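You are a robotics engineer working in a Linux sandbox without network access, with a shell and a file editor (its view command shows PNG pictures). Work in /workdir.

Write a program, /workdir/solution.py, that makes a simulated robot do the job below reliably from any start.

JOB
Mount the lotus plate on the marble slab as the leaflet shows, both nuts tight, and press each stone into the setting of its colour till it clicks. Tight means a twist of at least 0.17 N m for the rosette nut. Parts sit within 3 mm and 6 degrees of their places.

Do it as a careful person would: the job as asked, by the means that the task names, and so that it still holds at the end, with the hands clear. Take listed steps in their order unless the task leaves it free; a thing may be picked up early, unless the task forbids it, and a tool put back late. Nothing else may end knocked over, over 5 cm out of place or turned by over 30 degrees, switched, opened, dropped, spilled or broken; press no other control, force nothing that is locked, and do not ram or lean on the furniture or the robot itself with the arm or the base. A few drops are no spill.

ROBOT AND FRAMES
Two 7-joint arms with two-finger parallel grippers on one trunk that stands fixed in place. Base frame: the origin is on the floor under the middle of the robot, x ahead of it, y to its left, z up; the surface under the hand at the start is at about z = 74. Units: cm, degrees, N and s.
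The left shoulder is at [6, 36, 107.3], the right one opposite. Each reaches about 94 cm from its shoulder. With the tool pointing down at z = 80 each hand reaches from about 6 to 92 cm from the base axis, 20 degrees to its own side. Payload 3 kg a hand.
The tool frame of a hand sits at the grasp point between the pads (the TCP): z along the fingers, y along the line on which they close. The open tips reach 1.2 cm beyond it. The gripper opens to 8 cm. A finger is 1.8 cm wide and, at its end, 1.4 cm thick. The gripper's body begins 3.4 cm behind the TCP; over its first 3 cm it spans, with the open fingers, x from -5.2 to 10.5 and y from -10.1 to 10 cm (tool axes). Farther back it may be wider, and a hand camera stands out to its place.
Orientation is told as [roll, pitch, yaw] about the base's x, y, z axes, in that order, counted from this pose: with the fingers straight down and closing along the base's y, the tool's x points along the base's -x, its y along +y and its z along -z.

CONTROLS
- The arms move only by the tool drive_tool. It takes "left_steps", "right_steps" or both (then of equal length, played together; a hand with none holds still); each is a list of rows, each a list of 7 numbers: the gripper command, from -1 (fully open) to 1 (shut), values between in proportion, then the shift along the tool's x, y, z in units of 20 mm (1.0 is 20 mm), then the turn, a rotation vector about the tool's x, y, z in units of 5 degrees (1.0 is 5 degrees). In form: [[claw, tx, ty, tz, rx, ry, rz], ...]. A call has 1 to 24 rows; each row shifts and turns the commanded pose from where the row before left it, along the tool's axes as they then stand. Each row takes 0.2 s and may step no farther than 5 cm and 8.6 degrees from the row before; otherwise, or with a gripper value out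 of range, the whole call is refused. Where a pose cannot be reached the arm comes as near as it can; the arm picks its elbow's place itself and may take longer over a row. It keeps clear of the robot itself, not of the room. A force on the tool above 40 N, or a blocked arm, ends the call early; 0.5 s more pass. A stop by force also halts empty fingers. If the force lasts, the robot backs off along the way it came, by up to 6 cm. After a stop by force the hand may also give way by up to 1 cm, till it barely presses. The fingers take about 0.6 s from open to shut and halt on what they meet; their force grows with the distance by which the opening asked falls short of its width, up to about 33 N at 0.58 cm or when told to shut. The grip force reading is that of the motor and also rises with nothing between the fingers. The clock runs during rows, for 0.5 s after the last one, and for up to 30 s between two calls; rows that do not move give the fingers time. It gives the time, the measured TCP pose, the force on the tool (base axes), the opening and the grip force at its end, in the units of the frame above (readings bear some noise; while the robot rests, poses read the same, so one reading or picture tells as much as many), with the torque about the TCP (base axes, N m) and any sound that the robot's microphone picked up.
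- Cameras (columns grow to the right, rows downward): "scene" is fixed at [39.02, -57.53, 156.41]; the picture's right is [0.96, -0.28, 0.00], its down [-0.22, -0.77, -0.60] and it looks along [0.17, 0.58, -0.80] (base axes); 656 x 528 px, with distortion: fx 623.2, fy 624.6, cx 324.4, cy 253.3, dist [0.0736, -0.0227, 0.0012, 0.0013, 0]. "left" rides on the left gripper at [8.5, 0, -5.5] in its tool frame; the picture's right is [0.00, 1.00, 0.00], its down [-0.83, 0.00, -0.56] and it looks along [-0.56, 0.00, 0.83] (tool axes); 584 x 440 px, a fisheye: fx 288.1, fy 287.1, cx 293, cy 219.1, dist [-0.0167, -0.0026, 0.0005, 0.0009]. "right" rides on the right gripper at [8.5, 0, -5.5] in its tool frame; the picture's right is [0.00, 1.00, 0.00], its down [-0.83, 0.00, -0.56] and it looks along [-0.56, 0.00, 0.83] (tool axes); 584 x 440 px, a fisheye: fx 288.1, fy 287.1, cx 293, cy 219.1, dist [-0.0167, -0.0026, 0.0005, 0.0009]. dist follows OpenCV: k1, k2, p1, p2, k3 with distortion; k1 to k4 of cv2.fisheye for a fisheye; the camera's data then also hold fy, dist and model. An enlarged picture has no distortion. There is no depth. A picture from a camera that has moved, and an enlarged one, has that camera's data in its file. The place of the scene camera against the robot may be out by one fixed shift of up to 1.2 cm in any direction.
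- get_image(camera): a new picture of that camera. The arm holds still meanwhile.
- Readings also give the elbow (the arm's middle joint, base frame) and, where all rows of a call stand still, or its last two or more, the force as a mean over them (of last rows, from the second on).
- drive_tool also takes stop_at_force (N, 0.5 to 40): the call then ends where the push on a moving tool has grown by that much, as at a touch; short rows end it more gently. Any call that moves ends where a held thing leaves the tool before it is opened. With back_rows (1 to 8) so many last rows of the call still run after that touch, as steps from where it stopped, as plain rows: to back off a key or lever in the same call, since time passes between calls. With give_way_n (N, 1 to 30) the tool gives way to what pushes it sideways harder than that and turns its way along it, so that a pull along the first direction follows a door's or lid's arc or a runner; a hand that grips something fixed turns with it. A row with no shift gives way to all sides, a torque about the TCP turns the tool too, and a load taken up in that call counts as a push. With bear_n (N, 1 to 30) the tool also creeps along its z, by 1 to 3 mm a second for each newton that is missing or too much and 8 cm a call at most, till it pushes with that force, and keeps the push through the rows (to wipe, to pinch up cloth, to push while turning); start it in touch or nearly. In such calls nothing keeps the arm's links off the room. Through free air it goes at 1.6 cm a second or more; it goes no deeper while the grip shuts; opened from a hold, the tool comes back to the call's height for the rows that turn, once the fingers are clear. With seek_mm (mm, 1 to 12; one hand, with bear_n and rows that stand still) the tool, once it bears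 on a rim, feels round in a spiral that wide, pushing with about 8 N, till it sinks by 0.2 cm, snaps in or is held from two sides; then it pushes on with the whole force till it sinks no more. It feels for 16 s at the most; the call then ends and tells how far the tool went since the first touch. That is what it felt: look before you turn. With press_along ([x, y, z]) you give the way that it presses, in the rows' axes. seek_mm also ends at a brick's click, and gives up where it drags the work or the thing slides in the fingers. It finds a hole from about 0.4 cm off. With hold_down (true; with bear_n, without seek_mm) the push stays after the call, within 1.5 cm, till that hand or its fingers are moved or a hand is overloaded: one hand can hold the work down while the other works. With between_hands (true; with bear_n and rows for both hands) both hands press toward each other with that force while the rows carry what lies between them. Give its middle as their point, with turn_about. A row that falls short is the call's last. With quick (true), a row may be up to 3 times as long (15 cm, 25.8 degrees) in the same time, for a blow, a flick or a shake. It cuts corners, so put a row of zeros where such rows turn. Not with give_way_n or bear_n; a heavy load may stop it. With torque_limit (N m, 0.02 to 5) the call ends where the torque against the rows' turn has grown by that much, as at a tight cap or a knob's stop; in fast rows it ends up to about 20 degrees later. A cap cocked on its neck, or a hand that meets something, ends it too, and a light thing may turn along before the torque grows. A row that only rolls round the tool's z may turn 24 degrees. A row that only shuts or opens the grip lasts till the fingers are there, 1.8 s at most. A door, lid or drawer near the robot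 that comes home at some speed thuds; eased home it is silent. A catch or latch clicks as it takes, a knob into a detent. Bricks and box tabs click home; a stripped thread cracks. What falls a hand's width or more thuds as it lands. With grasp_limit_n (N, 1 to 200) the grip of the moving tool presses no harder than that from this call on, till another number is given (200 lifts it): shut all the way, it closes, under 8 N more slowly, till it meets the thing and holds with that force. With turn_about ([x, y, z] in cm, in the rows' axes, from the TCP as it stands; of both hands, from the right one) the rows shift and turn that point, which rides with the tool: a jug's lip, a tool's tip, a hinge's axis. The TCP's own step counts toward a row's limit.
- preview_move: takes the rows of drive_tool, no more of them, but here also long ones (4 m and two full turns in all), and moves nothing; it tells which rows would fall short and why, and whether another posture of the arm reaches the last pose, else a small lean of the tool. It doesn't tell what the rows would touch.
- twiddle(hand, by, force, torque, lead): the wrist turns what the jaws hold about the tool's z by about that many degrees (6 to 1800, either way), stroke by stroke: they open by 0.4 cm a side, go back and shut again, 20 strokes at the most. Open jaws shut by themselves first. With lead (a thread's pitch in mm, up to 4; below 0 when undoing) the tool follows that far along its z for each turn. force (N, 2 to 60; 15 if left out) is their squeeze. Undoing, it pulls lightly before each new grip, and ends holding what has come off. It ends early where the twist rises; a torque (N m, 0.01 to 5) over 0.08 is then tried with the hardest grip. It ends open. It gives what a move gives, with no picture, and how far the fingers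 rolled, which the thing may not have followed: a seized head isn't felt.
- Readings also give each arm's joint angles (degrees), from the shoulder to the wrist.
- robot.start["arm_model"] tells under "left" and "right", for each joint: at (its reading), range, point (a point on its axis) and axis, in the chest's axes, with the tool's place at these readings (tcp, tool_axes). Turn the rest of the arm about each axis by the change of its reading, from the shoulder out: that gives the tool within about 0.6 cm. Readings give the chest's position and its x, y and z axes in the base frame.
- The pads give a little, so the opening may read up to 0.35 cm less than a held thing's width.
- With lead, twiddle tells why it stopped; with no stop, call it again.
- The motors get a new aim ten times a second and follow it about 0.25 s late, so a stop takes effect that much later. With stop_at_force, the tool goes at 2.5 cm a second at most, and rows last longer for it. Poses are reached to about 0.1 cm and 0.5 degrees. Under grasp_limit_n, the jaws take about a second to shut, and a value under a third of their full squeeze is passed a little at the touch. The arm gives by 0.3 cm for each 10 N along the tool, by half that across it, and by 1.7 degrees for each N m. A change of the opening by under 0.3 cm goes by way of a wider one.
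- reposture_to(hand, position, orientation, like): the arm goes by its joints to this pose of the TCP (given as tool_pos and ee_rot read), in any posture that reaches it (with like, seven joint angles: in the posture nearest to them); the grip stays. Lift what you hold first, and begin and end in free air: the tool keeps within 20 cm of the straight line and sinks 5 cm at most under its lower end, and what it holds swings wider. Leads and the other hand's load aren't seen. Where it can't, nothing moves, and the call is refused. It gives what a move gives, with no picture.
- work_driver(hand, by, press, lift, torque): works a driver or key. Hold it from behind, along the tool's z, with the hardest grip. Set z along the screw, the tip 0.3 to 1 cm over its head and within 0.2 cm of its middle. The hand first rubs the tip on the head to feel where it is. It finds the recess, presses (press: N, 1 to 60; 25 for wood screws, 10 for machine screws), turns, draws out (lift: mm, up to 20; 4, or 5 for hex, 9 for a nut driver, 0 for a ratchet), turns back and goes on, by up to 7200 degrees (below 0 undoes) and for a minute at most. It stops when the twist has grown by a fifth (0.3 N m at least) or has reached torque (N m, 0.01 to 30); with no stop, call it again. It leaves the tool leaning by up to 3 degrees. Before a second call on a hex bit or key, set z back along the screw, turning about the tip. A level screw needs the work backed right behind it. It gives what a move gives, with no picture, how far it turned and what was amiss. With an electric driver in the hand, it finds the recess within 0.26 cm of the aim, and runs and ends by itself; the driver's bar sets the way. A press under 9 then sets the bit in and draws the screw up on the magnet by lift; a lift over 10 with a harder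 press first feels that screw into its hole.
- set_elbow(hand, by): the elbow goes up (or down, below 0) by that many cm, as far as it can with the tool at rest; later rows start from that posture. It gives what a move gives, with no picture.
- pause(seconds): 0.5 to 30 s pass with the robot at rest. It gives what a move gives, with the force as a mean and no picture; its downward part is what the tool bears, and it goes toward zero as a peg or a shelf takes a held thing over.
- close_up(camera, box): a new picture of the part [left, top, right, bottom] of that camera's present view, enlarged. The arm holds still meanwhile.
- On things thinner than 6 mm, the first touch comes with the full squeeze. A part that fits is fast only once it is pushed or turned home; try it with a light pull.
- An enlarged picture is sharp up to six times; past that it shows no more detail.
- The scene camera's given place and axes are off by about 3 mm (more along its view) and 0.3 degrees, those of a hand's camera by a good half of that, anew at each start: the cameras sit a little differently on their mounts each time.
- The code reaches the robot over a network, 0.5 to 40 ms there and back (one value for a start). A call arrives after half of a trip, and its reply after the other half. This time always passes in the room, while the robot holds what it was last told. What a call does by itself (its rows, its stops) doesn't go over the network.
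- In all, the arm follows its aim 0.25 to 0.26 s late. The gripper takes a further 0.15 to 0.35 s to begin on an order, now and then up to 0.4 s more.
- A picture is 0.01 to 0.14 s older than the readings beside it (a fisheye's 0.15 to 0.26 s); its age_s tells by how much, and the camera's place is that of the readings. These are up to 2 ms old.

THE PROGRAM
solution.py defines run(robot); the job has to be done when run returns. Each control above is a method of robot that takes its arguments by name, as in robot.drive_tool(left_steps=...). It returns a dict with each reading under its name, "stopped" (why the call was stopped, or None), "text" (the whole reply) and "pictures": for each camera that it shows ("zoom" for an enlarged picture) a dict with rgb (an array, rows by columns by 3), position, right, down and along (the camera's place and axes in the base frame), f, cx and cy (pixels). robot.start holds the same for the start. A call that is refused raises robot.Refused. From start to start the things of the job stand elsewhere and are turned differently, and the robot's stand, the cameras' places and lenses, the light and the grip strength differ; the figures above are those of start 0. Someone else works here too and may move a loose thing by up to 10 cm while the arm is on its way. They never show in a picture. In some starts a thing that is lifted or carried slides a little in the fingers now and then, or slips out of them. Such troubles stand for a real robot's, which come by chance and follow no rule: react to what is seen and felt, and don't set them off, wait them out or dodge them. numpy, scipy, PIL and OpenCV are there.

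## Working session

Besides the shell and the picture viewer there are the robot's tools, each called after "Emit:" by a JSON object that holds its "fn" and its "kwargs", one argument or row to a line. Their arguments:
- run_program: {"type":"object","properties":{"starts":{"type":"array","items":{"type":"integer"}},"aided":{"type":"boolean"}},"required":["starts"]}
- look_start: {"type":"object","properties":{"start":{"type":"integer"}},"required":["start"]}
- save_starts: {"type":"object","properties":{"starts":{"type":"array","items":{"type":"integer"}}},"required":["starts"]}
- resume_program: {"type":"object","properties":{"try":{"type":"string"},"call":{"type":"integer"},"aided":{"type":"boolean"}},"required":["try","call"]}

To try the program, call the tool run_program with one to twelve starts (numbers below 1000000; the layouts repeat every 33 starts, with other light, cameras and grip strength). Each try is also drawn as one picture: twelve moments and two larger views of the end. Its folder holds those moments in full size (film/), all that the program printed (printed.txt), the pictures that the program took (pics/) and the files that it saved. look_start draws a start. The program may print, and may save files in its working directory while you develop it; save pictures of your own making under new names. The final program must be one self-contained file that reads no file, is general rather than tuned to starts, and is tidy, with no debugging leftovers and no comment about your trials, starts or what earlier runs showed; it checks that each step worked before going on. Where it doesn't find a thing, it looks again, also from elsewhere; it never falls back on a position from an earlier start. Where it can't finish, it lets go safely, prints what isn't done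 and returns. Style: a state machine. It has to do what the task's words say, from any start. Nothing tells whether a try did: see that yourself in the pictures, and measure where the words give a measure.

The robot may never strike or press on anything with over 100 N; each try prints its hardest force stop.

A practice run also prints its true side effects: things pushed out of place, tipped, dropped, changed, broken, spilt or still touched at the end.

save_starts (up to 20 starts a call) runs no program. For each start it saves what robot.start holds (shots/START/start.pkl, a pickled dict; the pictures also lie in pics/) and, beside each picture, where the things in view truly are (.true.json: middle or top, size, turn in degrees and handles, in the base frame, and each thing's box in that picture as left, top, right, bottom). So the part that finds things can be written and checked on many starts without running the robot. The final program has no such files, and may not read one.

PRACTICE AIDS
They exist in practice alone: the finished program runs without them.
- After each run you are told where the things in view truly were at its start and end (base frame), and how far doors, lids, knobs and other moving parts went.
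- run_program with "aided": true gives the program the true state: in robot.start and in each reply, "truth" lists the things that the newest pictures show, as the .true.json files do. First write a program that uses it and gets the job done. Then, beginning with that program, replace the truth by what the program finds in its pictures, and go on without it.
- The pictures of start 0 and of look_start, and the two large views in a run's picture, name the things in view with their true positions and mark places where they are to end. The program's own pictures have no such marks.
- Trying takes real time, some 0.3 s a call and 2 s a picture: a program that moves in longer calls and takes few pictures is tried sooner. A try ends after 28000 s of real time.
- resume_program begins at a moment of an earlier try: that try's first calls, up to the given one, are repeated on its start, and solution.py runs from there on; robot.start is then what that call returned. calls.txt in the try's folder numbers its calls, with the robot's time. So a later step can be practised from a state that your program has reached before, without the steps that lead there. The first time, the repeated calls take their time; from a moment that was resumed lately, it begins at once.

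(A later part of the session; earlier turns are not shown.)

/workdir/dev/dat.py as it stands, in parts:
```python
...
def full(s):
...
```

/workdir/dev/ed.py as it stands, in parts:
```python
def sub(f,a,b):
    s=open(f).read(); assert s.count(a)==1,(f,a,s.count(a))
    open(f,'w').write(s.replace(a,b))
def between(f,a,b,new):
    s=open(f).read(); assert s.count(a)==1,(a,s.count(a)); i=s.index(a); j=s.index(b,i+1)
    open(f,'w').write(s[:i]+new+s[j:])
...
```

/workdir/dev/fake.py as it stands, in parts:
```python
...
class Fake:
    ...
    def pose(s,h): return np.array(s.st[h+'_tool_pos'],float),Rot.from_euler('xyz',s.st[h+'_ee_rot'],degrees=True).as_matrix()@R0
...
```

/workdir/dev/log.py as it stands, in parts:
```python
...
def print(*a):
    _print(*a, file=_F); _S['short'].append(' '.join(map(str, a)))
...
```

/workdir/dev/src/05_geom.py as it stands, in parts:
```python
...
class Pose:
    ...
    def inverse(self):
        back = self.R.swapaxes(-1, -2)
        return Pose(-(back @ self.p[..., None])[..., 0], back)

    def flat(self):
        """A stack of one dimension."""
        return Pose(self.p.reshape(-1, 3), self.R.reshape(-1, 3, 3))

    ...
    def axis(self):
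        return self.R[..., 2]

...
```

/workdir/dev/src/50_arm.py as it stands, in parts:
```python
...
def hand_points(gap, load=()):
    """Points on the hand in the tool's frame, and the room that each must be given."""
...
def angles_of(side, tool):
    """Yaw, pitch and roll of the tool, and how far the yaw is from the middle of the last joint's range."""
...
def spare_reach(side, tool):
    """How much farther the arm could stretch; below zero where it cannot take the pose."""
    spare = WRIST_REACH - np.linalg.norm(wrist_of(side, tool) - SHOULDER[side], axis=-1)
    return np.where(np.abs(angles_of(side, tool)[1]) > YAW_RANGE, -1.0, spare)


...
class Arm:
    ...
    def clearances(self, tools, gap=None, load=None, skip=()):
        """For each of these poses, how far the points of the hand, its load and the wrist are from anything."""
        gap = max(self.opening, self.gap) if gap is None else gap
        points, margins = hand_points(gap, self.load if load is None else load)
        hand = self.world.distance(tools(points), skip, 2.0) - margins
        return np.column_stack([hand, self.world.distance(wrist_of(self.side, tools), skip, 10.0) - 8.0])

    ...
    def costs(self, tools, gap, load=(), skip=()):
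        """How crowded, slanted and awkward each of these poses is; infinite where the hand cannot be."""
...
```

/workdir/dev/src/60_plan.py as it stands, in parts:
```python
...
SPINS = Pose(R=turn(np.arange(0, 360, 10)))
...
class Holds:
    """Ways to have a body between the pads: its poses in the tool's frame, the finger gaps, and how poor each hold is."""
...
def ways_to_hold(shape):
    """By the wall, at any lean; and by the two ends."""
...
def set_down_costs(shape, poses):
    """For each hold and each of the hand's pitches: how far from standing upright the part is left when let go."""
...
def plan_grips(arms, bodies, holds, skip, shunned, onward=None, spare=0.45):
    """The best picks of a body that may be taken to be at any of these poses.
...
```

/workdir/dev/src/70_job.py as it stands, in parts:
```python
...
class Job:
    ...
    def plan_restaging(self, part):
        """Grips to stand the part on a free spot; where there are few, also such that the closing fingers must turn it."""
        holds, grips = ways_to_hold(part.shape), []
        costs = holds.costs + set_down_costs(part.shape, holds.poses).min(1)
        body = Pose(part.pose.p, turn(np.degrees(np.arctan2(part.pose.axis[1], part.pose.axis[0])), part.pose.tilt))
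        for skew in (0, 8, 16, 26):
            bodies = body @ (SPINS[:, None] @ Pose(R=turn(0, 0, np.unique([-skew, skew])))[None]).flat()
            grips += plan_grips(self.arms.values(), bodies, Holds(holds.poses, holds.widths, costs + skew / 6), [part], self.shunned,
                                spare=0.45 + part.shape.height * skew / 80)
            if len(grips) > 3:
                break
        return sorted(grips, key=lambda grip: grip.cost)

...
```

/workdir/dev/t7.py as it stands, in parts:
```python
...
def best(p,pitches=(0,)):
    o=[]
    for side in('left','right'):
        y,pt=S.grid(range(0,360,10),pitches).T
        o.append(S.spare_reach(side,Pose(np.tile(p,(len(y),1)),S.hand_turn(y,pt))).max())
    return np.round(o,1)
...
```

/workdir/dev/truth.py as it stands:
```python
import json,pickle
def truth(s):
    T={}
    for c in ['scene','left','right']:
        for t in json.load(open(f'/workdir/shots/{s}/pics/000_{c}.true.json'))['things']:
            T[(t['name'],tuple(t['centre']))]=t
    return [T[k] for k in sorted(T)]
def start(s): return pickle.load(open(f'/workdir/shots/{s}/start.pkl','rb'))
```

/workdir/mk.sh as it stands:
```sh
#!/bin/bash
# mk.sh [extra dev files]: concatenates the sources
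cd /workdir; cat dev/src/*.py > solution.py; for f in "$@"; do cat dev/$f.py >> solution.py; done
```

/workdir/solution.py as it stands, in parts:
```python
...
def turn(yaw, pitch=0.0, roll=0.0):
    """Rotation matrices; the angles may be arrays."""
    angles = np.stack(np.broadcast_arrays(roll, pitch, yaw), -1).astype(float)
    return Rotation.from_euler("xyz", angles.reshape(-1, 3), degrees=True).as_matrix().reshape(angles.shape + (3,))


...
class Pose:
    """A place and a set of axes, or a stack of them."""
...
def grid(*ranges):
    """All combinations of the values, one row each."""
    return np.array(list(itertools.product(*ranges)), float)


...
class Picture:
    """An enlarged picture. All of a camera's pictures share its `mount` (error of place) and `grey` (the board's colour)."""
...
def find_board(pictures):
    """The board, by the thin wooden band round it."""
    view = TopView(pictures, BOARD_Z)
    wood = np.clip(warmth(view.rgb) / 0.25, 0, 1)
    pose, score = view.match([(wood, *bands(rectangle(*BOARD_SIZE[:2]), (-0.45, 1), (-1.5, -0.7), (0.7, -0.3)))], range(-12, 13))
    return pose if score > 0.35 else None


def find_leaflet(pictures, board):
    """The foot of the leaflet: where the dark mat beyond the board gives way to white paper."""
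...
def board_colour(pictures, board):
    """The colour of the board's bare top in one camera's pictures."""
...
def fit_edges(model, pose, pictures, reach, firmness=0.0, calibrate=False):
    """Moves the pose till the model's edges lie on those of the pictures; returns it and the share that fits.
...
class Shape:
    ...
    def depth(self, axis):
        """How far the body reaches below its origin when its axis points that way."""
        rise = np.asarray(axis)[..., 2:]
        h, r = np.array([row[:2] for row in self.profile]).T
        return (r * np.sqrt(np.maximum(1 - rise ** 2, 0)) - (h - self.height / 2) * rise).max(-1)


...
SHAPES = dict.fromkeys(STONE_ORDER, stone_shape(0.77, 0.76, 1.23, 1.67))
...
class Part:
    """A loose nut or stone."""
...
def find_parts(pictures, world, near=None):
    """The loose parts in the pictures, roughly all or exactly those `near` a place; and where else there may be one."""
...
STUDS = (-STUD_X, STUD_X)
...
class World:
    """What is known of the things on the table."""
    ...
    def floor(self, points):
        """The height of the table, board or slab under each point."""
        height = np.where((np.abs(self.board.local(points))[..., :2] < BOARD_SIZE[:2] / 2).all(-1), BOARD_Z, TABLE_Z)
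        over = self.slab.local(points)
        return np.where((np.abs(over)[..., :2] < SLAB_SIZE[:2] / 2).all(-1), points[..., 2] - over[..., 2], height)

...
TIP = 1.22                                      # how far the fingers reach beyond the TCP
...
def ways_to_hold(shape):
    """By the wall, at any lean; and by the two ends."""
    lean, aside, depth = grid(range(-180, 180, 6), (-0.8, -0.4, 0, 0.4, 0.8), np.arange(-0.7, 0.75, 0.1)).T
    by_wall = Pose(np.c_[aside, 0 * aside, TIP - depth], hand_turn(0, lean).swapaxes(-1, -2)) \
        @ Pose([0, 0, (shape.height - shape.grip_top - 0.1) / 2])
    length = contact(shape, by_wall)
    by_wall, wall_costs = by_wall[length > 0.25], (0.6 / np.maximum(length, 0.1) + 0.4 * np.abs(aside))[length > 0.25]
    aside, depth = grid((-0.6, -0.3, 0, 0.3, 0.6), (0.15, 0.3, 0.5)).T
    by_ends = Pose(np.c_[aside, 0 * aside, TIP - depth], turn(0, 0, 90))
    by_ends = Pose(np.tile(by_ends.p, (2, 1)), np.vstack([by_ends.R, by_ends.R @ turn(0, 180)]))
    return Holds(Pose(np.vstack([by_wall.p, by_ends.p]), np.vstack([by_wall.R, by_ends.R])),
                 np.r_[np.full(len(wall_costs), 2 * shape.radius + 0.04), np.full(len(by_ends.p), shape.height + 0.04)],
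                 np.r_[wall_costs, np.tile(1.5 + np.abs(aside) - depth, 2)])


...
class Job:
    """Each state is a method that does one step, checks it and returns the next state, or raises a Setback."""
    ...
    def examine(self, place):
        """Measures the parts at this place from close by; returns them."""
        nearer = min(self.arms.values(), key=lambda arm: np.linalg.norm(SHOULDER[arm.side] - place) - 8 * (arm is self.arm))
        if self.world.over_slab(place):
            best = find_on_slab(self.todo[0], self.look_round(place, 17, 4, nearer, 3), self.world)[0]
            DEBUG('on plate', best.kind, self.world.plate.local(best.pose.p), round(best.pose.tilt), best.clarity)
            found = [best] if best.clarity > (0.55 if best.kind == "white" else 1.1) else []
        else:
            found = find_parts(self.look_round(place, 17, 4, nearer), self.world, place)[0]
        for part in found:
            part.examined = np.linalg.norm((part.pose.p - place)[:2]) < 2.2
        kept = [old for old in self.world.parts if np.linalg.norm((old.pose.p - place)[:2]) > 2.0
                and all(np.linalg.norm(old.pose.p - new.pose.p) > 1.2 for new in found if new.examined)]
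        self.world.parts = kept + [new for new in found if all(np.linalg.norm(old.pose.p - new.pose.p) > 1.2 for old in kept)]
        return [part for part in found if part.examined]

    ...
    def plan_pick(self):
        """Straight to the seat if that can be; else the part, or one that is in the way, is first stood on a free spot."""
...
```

View /workdir/view/a.png

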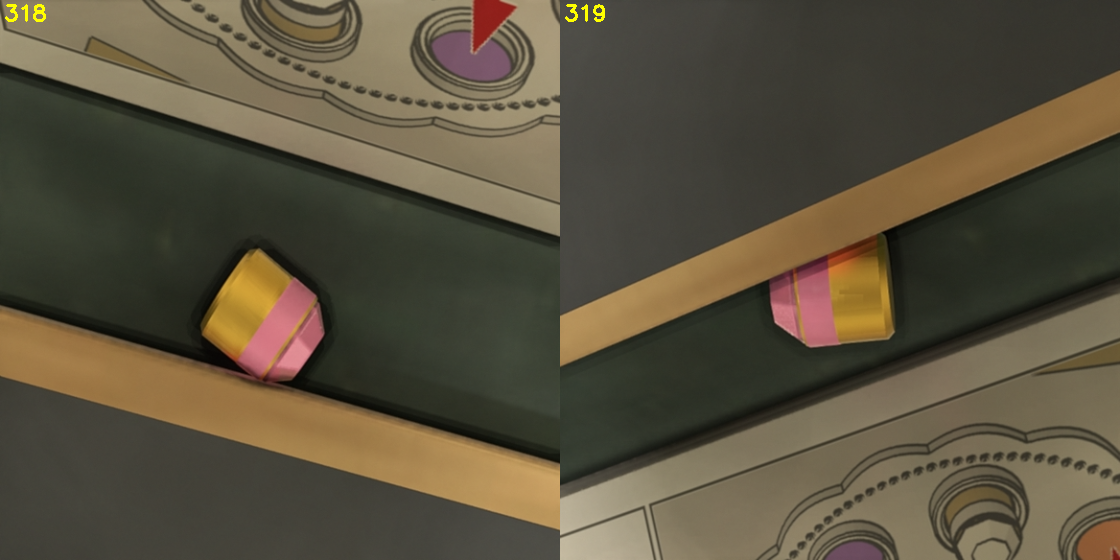

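```bash
cd /workdir; ls -d runs/*start27 runs/*start60 runs/*start93 2>/dev/null; for d in runs/*start27 runs/*start60; do echo $d; grep -h "pink" $d/printed.txt | head -5 | cut -c1-260; done; cat dev/src/00_head.py; cat dev/src/05_geom.py
```

```text
runs/014_start60
runs/031_start93
runs/*start27
runs/014_start60
"""Mount the lotus plate on the marble slab, tighten both nuts and set the ten stones.

The hand cameras find everything; a model of the work place keeps the hands clear of it;
the class Job at the end is the state machine. Lengths are in cm, angles in degrees.
"""
import copy
import functools
import itertools
from dataclasses import dataclass, field

import cv2
import numpy as np
from scipy import ndimage
from scipy.optimize import least_squares, minimize
from scipy.spatial.transform import Rotation

UP = np.array([0.0, 0.0, 1.0])
TABLE_Z = 74.0
BOARD_SIZE = np.array([32.0, 64.0, 1.2])
BOARD_Z = TABLE_Z + BOARD_SIZE[2]
TABLE_EDGE = -41.0      # from the middle of the board
LEAFLET_LEAN = 20.0

# The slab's frame lies in the middle of its top; the label is on the side of -y.
SLAB_SIZE = np.array([22.5, 20.0, 2.2])
LABEL_Y, LABEL_SIZE = -8.35, (7.0, 1.2)
STUD_X, STUD_RADIUS, STUD_HEIGHT = 8.8, 0.3, 1.5

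# The plate's frame lies under the middle of its boss; mounted, it is the slab's frame.
EAR_END, EAR_HALF_WIDTH, SHEET, DISC_RADIUS = 10.4, 1.4, 0.3, 6.2
SETTING_FLOOR = 0.4
RING = ("yellow", "blue", "green", "pink", "black", "orange", "white", "purple")
SETTINGS = {name: 4.4 * np.array([np.cos(k * np.pi / 4), np.sin(k * np.pi / 4)]) for k, name in enumerate(RING)}
SETTINGS.update(red=np.array([0.0, 0.0]), teal=np.array([0.0, 7.6]))
STONE_ORDER = ("red", "teal", "black", "white", "yellow", "green", "pink", "orange", "purple", "blue")


class Setback(Exception):
    """A step did not go as planned; the state machine looks again and retries."""


# ---------------------------------------------------------------------------------------------- geometry

def unit(v):
    return v / np.maximum(np.linalg.norm(v, axis=-1, keepdims=True), 1e-9)


def wrap(angle):
    return (angle + 180.0) % 360.0 - 180.0


def angle_between(a, b):
    return np.degrees(np.arccos(np.clip((unit(a) * unit(b)).sum(-1), -1, 1)))


def turn(yaw, pitch=0.0, roll=0.0):
    """Rotation matrices; the angles may be arrays."""
    angles = np.stack(np.broadcast_arrays(roll, pitch, yaw), -1).astype(float)
    return Rotation.from_euler("xyz", angles.reshape(-1, 3), degrees=True).as_matrix().reshape(angles.shape + (3,))


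def swing(a, b):
    """The shortest rotation that takes direction a to direction b."""
    axis = np.cross(a, b)
    if np.linalg.norm(axis) < 1e-6:
        axis = np.cross(a, [0.6, 0.8, 0.0])
    return Rotation.from_rotvec(unit(axis) * angle_between(a, b), degrees=True).as_matrix()


FINGERS_DOWN = np.diag([-1.0, 1.0, -1.0])


def hand_turn(yaw, pitch=0.0, roll=0.0):
    """The tool's axes; a positive pitch raises the camera's side of the hand."""
    return turn(yaw, pitch, roll) @ FINGERS_DOWN


class Pose:
    """A place and a set of axes, or a stack of them."""

    def __init__(self, p=(0, 0, 0), R=np.eye(3)):
        p, R = np.array(p, float), np.array(R, float)
        stack = np.broadcast_shapes(p.shape[:-1], R.shape[:-2])
        self.p, self.R = (np.broadcast_to(p, stack + (3,)), np.broadcast_to(R, stack + (3, 3))) if stack else (p, R)

    def __matmul__(self, other):
        return Pose(self.p + (self.R @ other.p[..., None])[..., 0], self.R @ other.R)

    def __getitem__(self, index):
        return Pose(self.p[index], self.R[index])

    def __call__(self, points):
        """Points of this frame, told in the outer frame."""
        points = np.asarray(points, float)
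        return points @ self.R.swapaxes(-1, -2) + (self.p[:, None] if self.p.ndim > points.ndim - 1 > 0 else self.p)

    def local(self, points):
        return (np.asarray(points, float) - self.p) @ self.R

    def inverse(self):
        back = self.R.swapaxes(-1, -2)
        return Pose(-(back @ self.p[..., None])[..., 0], back)

    def flat(self):
        """A stack of one dimension."""
        return Pose(self.p.reshape(-1, 3), self.R.reshape(-1, 3, 3))

    def shifted(self, shift):
        return Pose(self.p + shift, self.R)

    def nudged(self, step):
        """Moved by a shift and a rotation vector along its own axes."""
        step = np.array(step, float)
        return self @ Pose(step[..., :3], Rotation.from_rotvec(step[..., 3:], degrees=True).as_matrix())

    @property
    def axis(self):
        return self.R[..., 2]

    @property
    def tilt(self):
        return angle_between(self.axis, UP)

    @property
    def yaw(self):
        return np.degrees(np.arctan2(-self.R[..., 0, 1], self.R[..., 1, 1]))


def grid(*ranges):
    """All combinations of the values, one row each."""
    return np.array(list(itertools.product(*ranges)), float)


@dataclass
class Solid:
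    """A box by its half sizes, or a cylinder about z by its radius and half height."""
    pose: Pose
    half: tuple
    owner: object = None

    def distance(self, points):
        q = np.abs(self.pose.local(points))
        if len(self.half) == 2:
            q = np.stack([np.hypot(q[..., 0], q[..., 1]), q[..., 2]], -1)
        q = q - self.half
        return np.linalg.norm(np.maximum(q, 0), axis=-1) + np.minimum(q.max(-1), 0)

    def outline(self):
        """Points whose hull is the solid."""
        if len(self.half) == 3:
            return self.pose(grid(*[(-half, half) for half in self.half]))
        return self.pose([[*xy, z] for xy in circle((0, 0), self.half[0], 16)[0] for z in (-self.half[1], self.half[1])])


def post(frame, xy, radius, height, owner=None):
    """A cylinder that stands on the x-y plane of a frame."""
    return Solid(frame @ Pose([xy[0], xy[1], height / 2]), (radius, height / 2), owner)
grep: runs/*start27/printed.txt: No such file or directory
```

```bash
cd /workdir; ls runs/014_start60; grep -n "pink" runs/014_start60/log.txt | head -5 | cut -c1-260; cat > dev/t24.py <<'E'
import sys,glob,json,re,time,importlib.util,cv2,numpy as np,pickle
def load(f):
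    sp=importlib.util.spec_from_file_location('S',f); S=importlib.util.module_from_spec(sp); sys.modules['S']=S; sp.loader.exec_module(S); return S
S=load('/workdir/solution.py'); S.DEBUG=lambda *a:print(*[np.round(x,2) if not isinstance(x,str) else x for x in a])
np.set_printoptions(suppress=True,precision=2,linewidth=200)
d='/workdir/runs/031_start93'
files=sorted(glob.glob(d+'/pics/*_zoom.png'),key=lambda f:int(f.split('/')[-1].split('_')[0]))
line=[l for l in open(d+'/log.txt') if l.startswith('    slab')][0]
mounts=[np.array(eval(m)) for m in re.findall(r'array\((\[.*?\])\)',line)]; grey=[np.full(3,85.),np.full(3,85.)]
def pic(k,a):
    j=json.load(open(files[k][:-3]+'json')); j['rgb']=cv2.imread(files[k])[:,:,::-1].copy(); return S.Picture(j,mounts[a],grey[a])
wide=[pic(k,k>=15) for k in range(0,30,5)]; W=S.World(); b=S.find_board(wide)
for g in grey: g[:]=S.board_colour([p for p in wide if p.grey is g],b)
W.board=S.fit_edges(S.BOARD_EDGES,b,wide,0.5,S.LEVEL)[0]; W.leaflet=S.find_leaflet(wide,b); W.slab=W.plate=S.Pose([65.99,-0.05,77.4],S.turn(-89.96)); W.nuts=list(S.STUDS)
print('board',W.board.p,W.board.yaw,'leaflet',W.leaflet.p,W.leaflet.yaw)
parts=S.find_parts([pic(318,0),pic(319,0)],W,np.array([84,5.4,74.8]))[0]
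for p in parts: print(p.kind,p.pose.p,p.pose.axis,p.clarity)
pickle.dump((W.board.p,W.board.R,W.leaflet.p,W.leaflet.R,parts[0].pose.p,parts[0].pose.R),open('/tmp/c93.pkl','wb'))
E
python3 dev/t24.py; cat dev/fake.py | head -40; grep -i -A3 "leaflet\|board" shots/27/pics/*scene*.true.json | head -5 | cut -c1-1500
```

```text
calls.txt
data.pkl
film
film.png
pics
printed.txt
solution.py
board [66.98 -0.   75.2 ] -0.021161189263417368 leaflet [86.38  0.06 74.  ] -0.0
pink [83.89  5.38 74.77] [-0.37 -0.93 -0.  ] 2.536033687361641
import numpy as np
from truth import *
from scipy.spatial.transform import Rotation as Rot
R0=np.diag([-1.,1,-1])
class Fake:
    class Refused(Exception): pass
    def __init__(s,n):
        s.start=start(n); s.T=truth(n); s.st={k:v for k,v in s.start.items() if k!='pictures'}; s.st['pictures']={}; s.calls=0
    def pose(s,h): return np.array(s.st[h+'_tool_pos'],float),Rot.from_euler('xyz',s.st[h+'_ee_rot'],degrees=True).as_matrix()@R0
    def drive_tool(s,**k):
        s.calls+=1
        for h in('left','right'):
            rows=k.get(h+'_steps')
            if not rows: continue
            assert len(rows)<=24
            p,R=s.pose(h)
            for r in rows:
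                r=np.array(r); assert np.linalg.norm(r[1:4])*2<=5.001 and (np.linalg.norm(r[4:])*5<=8.6 or np.abs(r[1:6]).max()==0),r
                p=p+R@r[1:4]*2; R=R@Rot.from_rotvec(r[4:]*5,degrees=True).as_matrix(); s.st['time']+=0.2
            s.st=dict(s.st); s.st[h+'_tool_pos']=list(p); s.st[h+'_ee_rot']=list(Rot.from_matrix(R@R0).as_euler('xyz',degrees=True)); s.st[h+'_finger_gap']=4*(1-r[0])
        s.st['stopped']=None; s.st['time']+=0.5
        return s.st
    def preview_move(s,**k): return dict(text='every row is in reach')
    def close_up(s,camera,box):
        p,R=s.pose(camera)
        z=dict(rgb=np.zeros((584,584,3),np.uint8),position=p+R@[8.5,0,-5.5],right=R[:,1],down=R@[-.8267,0,-.5627],along=R@[-.5627,0,.8267],f=1000,cx=292,cy=292)
        return dict(s.st,pictures=dict(zoom=z),truth=s.T)
    def pause(s,seconds): return s.st
{"time_s": 0.0, "things": [{"name": "marble slab", "centre": [66.0, 0.0, 77.0], "size": [22.5, 20.0, 3.7], "yaw": -90.0, "tilt": 0, "foot_top_z": [75.2, 78.9], "box": [310, 280, 504, 363]}, {"name": "lotus plate", "centre": [70.5, 22.8, 76.0], "size": [20.8, 16.1, 1.6], "yaw": 0.0, "tilt": 0, "foot_top_z": [75.2, 76.8], "box": [310, 262, 421, 288]}, {"name": "rosette nut", "centre": [47.2, 17.7, 74.9], "size": [2.5, 2.6, 1.8], "yaw": 13.0, "tilt": 0, "foot_top_z": [74.0, 75.8], "box": [238, 296, 254, 309]}, {"name": "rosette nut", "centre": [47.3, 9.6, 74.9], "size": [2.5, 2.6, 1.8], "yaw": -62.0, "tilt": 0, "foot_top_z": [74.0, 75.8], "box": [250, 312, 268, 326]}, {"name": "white stone", "centre": [52.8, -2.8, 76.0], "size": [1.6, 1.6, 1.7], "yaw": -66.0, "tilt": 0, "foot_top_z": [75.2, 76.9], "box": [316, 328, 328, 343]}, {"name": "purple stone", "centre": [46.4, -17.8, 74.8], "size": [1.6, 1.6, 1.7], "yaw": -98.0, "tilt": 0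, "foot_top_z": [74.0, 75.7], "box": [309, 394, 323, 413]}, {"name": "orange stone", "centre": [56.9, -13.7, 76.0], "size": [1.6, 1.6, 1.7], "yaw": 0.0, "tilt": 0, "foot_top_z": [75.2, 76.9], "box": [379, 355, 392, 372]}, {"name": "teal stone", "centre": [64.5, -22.9, 76.0], "size": [1.6, 1.6, 1.7], "yaw": -113.0, "tilt": 0, "foot_top_z": [75.2, 76.9], "box": [476, 378, 492, 397]}, {"name": "pink stone", "centre": [83.9, 5.4, 74.8], "size": [1.6, 1.6, 1.7], "yaw": 157.0, "tilt": 90, "foot_top_z": [73.8, 75.8]}, {"name": "green stone", "centre": [85.5, -8grep: runs/014_start60/log.txt: No such file or directory
```

```bash
cd /workdir; grep -l "plan_pick" dev/*.py; cat dev/truth.py; cat dev/t17.py | head -50; cat dev/ed.py
```

```text
dev/log.py
dev/old_solution.py
import json,pickle
def truth(s):
    T={}
    for c in ['scene','left','right']:
        for t in json.load(open(f'/workdir/shots/{s}/pics/000_{c}.true.json'))['things']:
            T[(t['name'],tuple(t['centre']))]=t
    return [T[k] for k in sorted(T)]
def start(s): return pickle.load(open(f'/workdir/shots/{s}/start.pkl','rb'))
from t13 import *
d=full(62); W=S.World(d['board'],d['leaflet'],d['slab'],d['plate']); c=np.array([45.2,-16.7,74.8]); print(d['grey'])
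P=[p for p in pics(d,'survey') if p.shows(p.pixels(c),6)]+[P for k,t,P in d['parts'] if k=='orange'][0]
ims=[]
for p in P:
    v=S.Clues(p,*W.decoys()); px=p.pixels(c+[0,0,.7]); r=int(v.scale(c)*1.6); x,y=px.round().astype(int); sl=np.s_[y-r:y+r,x-r:x+r]
    g=lambda a:np.dstack([np.uint8(np.clip(a[sl]*42+128,0,255))]*3)
    ims+=[cv2.resize(i,(160,160)) for i in (B(p.rgb[sl]),g(v.odds['orange']),g(v.odds['brass']))]
    R,G,Bl=np.log(p.balanced(0.8)[y,x]+0.12); print(p.rgb[y,x],np.round([R-G,Bl-G,(R+G+Bl)/3],2))
print([(p.kind,round(p.clarity,2),round(p.lead,2)) for p in S.find_parts(P[2:],W,c)])
mont(ims,6,'/workdir/view/a.png')
def sub(f,a,b):
    s=open(f).read(); assert s.count(a)==1,(f,a,s.count(a))
    open(f,'w').write(s.replace(a,b))
def between(f,a,b,new):
    s=open(f).read(); assert s.count(a)==1,(a,s.count(a)); i=s.index(a); j=s.index(b,i+1)
    open(f,'w').write(s[:i]+new+s[j:])
J='/workdir/dev/src/70_job.py'; W='/workdir/dev/src/40_world.py'; A='/workdir/dev/src/50_arm.py'; P='/workdir/dev/src/60_plan.py'; H='/workdir/dev/src/30_shape.py'
```

```bash
cd /workdir/dev; python3 - <<'E'
from truth import *
for s in (27,24,16):
    for t in truth(s):
        if 'stone' not in t['name'] and 'nut' not in t['name']: print(s,t['name'],t['centre'],t['size'],t['yaw'],t['tilt'])
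E
ls ../shots | tr '\n' ' '; ls cache | head -50 | tr '\n' ' '; sed -n 1,30p t13.py; nproc
```

```text
27 folded blue t-shirt [69.5, -48.6, 76.9] [28.6, 37.2, 2.0] -90.0 0
27 grey work board [67.0, 0.0, 74.6] [64.0, 32.0, 1.2] -90.0 0
27 lotus plate [70.5, 22.8, 76.0] [20.8, 16.1, 1.6] 0.0 0
27 marble slab [66.0, 0.0, 77.0] [22.5, 20.0, 3.7] -90.0 0
0 1 10 11 12 13 14 15 16 17 18 19 2 20 21 22 23 24 25 26 27 28 29 3 30 31 32 4 5 6 7 8 9 33.pkl 35.pkl 37.pkl 38.pkl 39.pkl 41.pkl 42.pkl 44.pkl 48.pkl 49.pkl 50.pkl 58.pkl 60.pkl 62.pkl 66.pkl 70.pkl 71.pkl 72.pkl 73.pkl 76.pkl 77.pkl 82.pkl 87.pkl 89.pkl 97.pkl 98.pkl X0.pkl X1.pkl fit66.pkl fit70.pkl fit71.pkl fit72.pkl fit73.pkl fit76.pkl fit77.pkl fit82.pkl fit87.pkl fit89.pkl fit97.pkl fit98.pkl parts66.pkl parts70.pkl parts71.pkl parts72.pkl parts73.pkl parts76.pkl parts77.pkl parts82.pkl parts87.pkl parts89.pkl # survey-level recall / false alarms over all stored surveys
from t12 import *
import os,time,multiprocessing as mp
def sets():
    L=[('d',s) for s in have() if os.path.exists(f'cache/{s}.pkl')]
    L+=[('r',os.path.basename(d)) for d in sorted(glob.glob('/workdir/runs/0[2-9]*_start*')) if os.path.exists(d+'/log.txt') and '022'>os.path.basename(d)>='021' or os.path.basename(d)>='028']
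    return L
def get(kind,s):
    if kind=='d':
        d=full(s); W=S.World(d['board'],d['leaflet'],d['slab'],d['plate']); 
        for m in d['mount'].values(): m[:]=0
        return W,pics(d,'survey'),d['truth']
    n=int(s.split('start')[1]); W,P,_=setup(s); import truth; return W,P,truth.truth(n%33)
def one(a):
    W,P,T=get(*a); t0=time.process_time(); parts=S.find_parts(P,W)
    T=[t for t in T if 'stone' in t['name'] or 'nut' in t['name']]; miss=[]; wrong=[]; used=set(); cl=[]
    for t in T:
        k=t['name'].split()[0].replace('rosette','nut'); c=np.array(t['centre'])
        m=[p for p in parts if np.linalg.norm(p.pose.p-c)<1.1]; used|=set(m)
        if not m: miss.append(k)
        else:
            if all(p.kind!=k for p in m): wrong.append(k+'>'+m[0].kind)
            if k=='black': cl.append(round(m[0].clarity,1))
    return a[1],miss,wrong,[(p.kind,*p.pose.p[:2].round().astype(int).tolist(),round(p.clarity,1)) for p in parts if p not in used],cl,time.process_time()-t0
if __name__=='__main__':
    cv2.setNumThreads(1)
    if len(sys.argv)>1: exec(open(sys.argv[1]).read())
    with mp.get_context('fork').Pool(2) as pool: R=pool.map(one,sets(),1)
    print(len(R),'cpu',np.mean([r[5] for r in R]))
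    print('miss',[(r[0],r[1]) for r in R if r[1]]); print('wrong',[(r[0],r[2]) for r in R if r[2]])
2Traceback (most recent call last):
  File "<stdin>", line 4, in <module>
KeyError: 'size'
```

```bash
cd /workdir/dev; python3 - <<'E'
from ed import *
sub(P,"""    by_ends = Pose(np.c_[aside, 0 * aside, TIP - depth], turn(0, 0, 90))
    by_ends = Pose(np.tile(by_ends.p, (2, 1)), np.vstack([by_ends.R, by_ends.R @ turn(0, 180)]))
""","""    by_ends = Pose(np.c_[aside, 0 * aside, TIP - depth], turn(0, 90) @ turn(0, 0, 90))
    by_ends = Pose(np.tile(by_ends.p, (2, 1)), np.vstack([by_ends.R, by_ends.R @ turn(0, 180)]))
""")
E
cat > t25.py <<'E'
# offline: is there a grip for every part of every layout (true poses, jittered)?
import sys,time,importlib.util,numpy as np,multiprocessing as mp
from truth import *
from fake import Fake
sp=importlib.util.spec_from_file_location('S','/workdir/solution.py'); S=importlib.util.module_from_spec(sp); sys.modules['S']=S; sp.loader.exec_module(S)
S.DEBUG=lambda *a:0
np.set_printoptions(suppress=True,precision=2,linewidth=200)
def setup(n,rng,flip):
    job=S.Job(Fake(n)); W=job.world; T=[t for t in truth(n) if 'size' in t]
    b=[t for t in T if 'board' in t['name']][0]; W.board=S.Pose([*b['centre'][:2],75.2],S.turn(b['yaw']+90))
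    W.leaflet=S.Pose([b['centre'][0]+19.3,0,74])
    sl=[t for t in T if 'slab' in t['name']][0]; W.slab=W.plate=S.Pose([*sl['centre'][:2],77.4],S.turn(sl['yaw']))
    seen=[]
    for t in T:
        if 'stone' in t['name'] or 'nut' in t['name']:
            c=np.array(t['centre'],float)
            if any(np.linalg.norm(c-o)<0.5 for o in seen): continue
            seen.append(c)
            k=t['name'].split()[0].replace('rosette','nut'); sh=S.SHAPES[k]
            R=S.turn(t['yaw']+90+180*flip,t['tilt']) if t['tilt']>2 else np.eye(3)
            if t['tilt'] in(0,90): c[2]=W.floor(c+S.grid([-.3,.3],[-.3,.3],[0])).max()+sh.depth(R[:,2])
            c[:2]+=rng.normal(0,0.05,2)
            W.parts.append(S.Part(k,S.Pose(c,R),2.5,9,True))
    return job
def one(a):
    n,flip=a; rng=np.random.default_rng(n); job=setup(n,rng,flip); W=job.world; out=[]
    job.todo.pop(0)
    while job.todo:
        k=job.todo[0]; c=[p for p in W.parts if p.kind==k]
        if not c: out.append(k+' unseen')
        elif not flip or c[0].pose.tilt>2:
            p=job.part=c[0]; job.plan_pick()
            if not job.grips: out.append(f'{k} NONE {p.pose.p} {p.pose.axis}')
            elif job.part is not p or job.grips[0].cost>11 or len(job.grips)<2 or p.pose.tilt>2: out.append(f'{k}>{job.part.kind} t{p.pose.tilt:.0f} c{job.grips[0].cost:.0f} n{len(job.grips)}')
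        if c: W.parts.remove(c[0])
        if k=='nut': W.nuts.append(S.STUDS[len(W.nuts)])
        else: W.filled.append(k)
        job.todo.pop(0)
    return n,flip,out
if __name__=='__main__':
    L=[int(x) for x in sys.argv[1:]] or range(33)
    with mp.get_context('fork').Pool(2) as pool:
        for r in pool.imap(one,[(n,f) for n in L for f in (0,1)]):
            if r[2]: print(*r,flush=True)
E
cd ..; ./mk.sh; cd dev; time python3 t25.py 27
```

```text
27 0 ['green>green t168 c13 n3', 'pink NONE [83.88  5.34 74.77] [-0.39 -0.92  0.  ]']
27 1 ['green>green t168 c19 n4', 'pink NONE [83.88  5.34 74.77] [0.39 0.92 0.  ]']
real	1m8.854s
user	1m58.684s
sys	0m0.360s
```

```bash
cd /workdir/dev; cat > t26.py <<'E'
from t25 import *
job=setup(27,np.random.default_rng(27),0); W=job.world; p=[p for p in W.parts if p.kind=='pink'][0]; W.parts=[p]; arm=job.arm
holds=S.ways_to_hold(p.shape); costs=holds.costs+S.set_down_costs(p.shape,holds.poses).min(1)
e=holds.widths>1.65; print(costs[e])
body=S.Pose(p.pose.p,S.turn(np.degrees(np.arctan2(p.pose.axis[1],p.pose.axis[0])),p.pose.tilt))
for skew in (0,8,16,26):
    bodies=body@(S.SPINS[:,None]@S.Pose(R=S.turn(0,0,np.unique([-skew,skew])))[None]).flat()
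    tools=(bodies[None]@holds.poses[e].inverse()[:,None]).flat()
    tools=tools[(tools.tilt>120)]; tools=tools[S.spare_reach('left',tools)>-0.5]
    c=arm.clearances(tools,1.71+0.45+1.67*skew/80,(),[p]); k=np.argsort(-c.min(1))[:3]
    pts=S.hand_points(1.71+0.45+1.67*skew/80)[0]
    for i in k: print(skew,len(c),c[i].min().round(2),pts[min(c[i].argmin(),len(pts)-1)],tools[i](pts[min(c[i].argmin(),len(pts)-1)]),S.angles_of('left',tools[i])[0],S.spare_reach('left',tools[i]).round(1))
E
python3 t26.py
```

```text
[9.19 9.12 9.16 8.89 8.82 8.86 8.59 8.52 8.56 8.89 8.82 8.86 9.19 9.12 9.16 9.19 9.12 9.16 8.89 8.82 8.86 8.59 8.52 8.56 8.89 8.82 8.86 9.19 9.12 9.16]
0 150 -0.26 [-0.9   2.48  1.22] [82.74  3.13 74.49] [-203.   30.    0.] 2.9
0 150 -0.26 [-0.9   2.58  0.6 ] [82.38  3.17 74.94] [-203.   40.    0.] 4.2
0 150 -0.34 [-0.9   2.48  1.22] [82.5   3.23 74.34] [-203.   30.    0.] 3.1
8 285 -0.09 [-0.9   1.91  0.6 ] [82.82  3.68 75.11] [-192.6    39.53    6.66] 4.2
8 285 -0.14 [-0.9   2.66  0.6 ] [82.69  2.93 75.06] [-192.6    39.53    6.66] 4.1
8 285 -0.19 [-0.9   2.66  0.6 ] [82.81  2.88 74.91] [-192.6    39.53    6.66] 3.9
16 225 -0.11 [ -2.1 -10.3  -3.4] [81.92 16.47 75.44] [-182.48   38.16   13.02] 4.2
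16 225 -0.22 [ -2.1 -10.3  -3.4] [82.01 16.44 75.33] [-182.48   38.16   13.02] 4.1
16 225 -0.28 [-0.9   1.25  0.6 ] [82.68  4.27 74.92] [-184.68   28.73    9.04] 3.4
26 225 -0.38 [ 9.4 -2.3 -4.7] [89.84  9.67 83.62] [-173.61   26.71   14.2 ] 3.2
26 225 -0.41 [-0.9  -3.05  0.  ] [82.59  8.43 74.62] [-173.61   26.71   14.2 ] 3.4
26 225 -0.49 [ 9.4 -2.3 -4.7] [89.91  9.64 83.49] [-173.61   26.71   14.2 ] 3.1
```

```bash
cd /workdir/dev; python3 - <<'E'
from ed import *
sub(P,"turn(0, 90) @ turn(0, 0, 90))","turn(0, 0, 90))")
between(J,"        body = Pose(part.pose.p, turn(np.degrees(np.arctan2(part.pose.axis[1]","            grips += plan_grips(self.arms.values(), bodies, Holds(holds.poses","""        bearing, tilt = np.degrees(np.arctan2(part.pose.axis[1], part.pose.axis[0])), part.pose.tilt
        for skew in (0, 8, 16, 26):
            skews = np.unique([-skew, skew])
            if abs(tilt - 90) < 10:
                turns = turn(bearing + skews, tilt)[:, None] @ SPINS.R
            else:
                turns = turn(bearing, tilt) @ SPINS.R[:, None] @ turn(0, 0, skews)
            bodies = Pose(part.pose.p, turns).flat()
""")
E
cd ..; ./mk.sh; cd dev; sed -i 's/bodies=body@.*/bodies=S.Pose(p.pose.p,S.turn(np.degrees(np.arctan2(p.pose.axis[1],p.pose.axis[0]))+np.unique([-skew,skew]),90)[:,None]@S.SPINS.R).flat()/' t26.py; python3 t26.py;  time python3 t25.py 27
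```

```text
[9.19 9.12 9.16 8.89 8.82 8.86 8.59 8.52 8.56 8.89 8.82 8.86 9.19 9.12 9.16 9.19 9.12 9.16 8.89 8.82 8.86 8.59 8.52 8.56 8.89 8.82 8.86 9.19 9.12 9.16]
0 150 -0.26 [-0.9   2.48  1.22] [82.74  3.13 74.49] [-203.   30.   -0.] 2.9
0 150 -0.26 [-0.9   2.58  0.6 ] [82.38  3.17 74.94] [-203.   40.    0.] 4.2
0 150 -0.34 [-0.9   2.48  1.22] [82.5   3.23 74.34] [-203.   30.   -0.] 3.1
8 300 -0.11 [-0.9   2.66  0.6 ] [82.89  2.84 74.67] [-195.   40.   -0.] 3.9
8 300 -0.19 [ 9.4 -2.3 -4.7] [90.05  6.06 84.77] [-195.   30.   -0.] 2.9
8 300 -0.23 [-0.9   2.66  0.6 ] [82.77  2.88 74.82] [-195.   40.   -0.] 4.1
16 225 0.08 [-0.9   1.25  0.  ] [82.91  4.2  75.28] [-187.   40.    0.] 3.9
16 225 0.02 [-0.9   2.75  0.6 ] [83.02  2.67 74.94] [-187.   40.    0.] 4.0
16 225 -0.04 [ 9.4 -2.3 -4.7] [89.89  6.92 84.77] [-187.   30.    0.] 2.7
26 225 0.2 [-0.9  -1.35  0.  ] [82.89  6.64 75.4 ] [-177.   40.    0.] 3.7
26 225 0.08 [-0.9  -1.35  0.  ] [82.99  6.64 75.28] [-177.   40.    0.] 3.6
26 225 0.08 [ 9.4  2.3 -4.7] [89.77  3.34 84.77] [-177.   30.   -0.] 2.3
27 0 ['green>green t168 c13 n3', 'pink>pink t90 c17 n1']
27 1 ['green>green t168 c19 n4', 'pink>pink t90 c17 n1']
real	1m0.581s
user	1m54.201s
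sys	0m0.352s
```

```bash
cd /workdir/dev; python3 - <<'E'
from ed import *
sub(J,"for skew in (0, 8, 16, 26):","for skew in (0, 8, 16, 22, 28):")
sub(J,'(0.55 if best.kind == "white" else 1.1)','(0.55 if best.kind == "white" else 1.35)')
E
cd ..; ./mk.sh; cd dev; python3 t25.py 27; cd ..; ./mk.sh log; python3 -c "import ast;ast.parse(open('solution.py').read())"
```

```text
27 0 ['green>green t168 c13 n3', 'pink>pink t90 c16 n2']
27 1 ['green>green t168 c19 n4', 'pink>pink t90 c16 n2']
```

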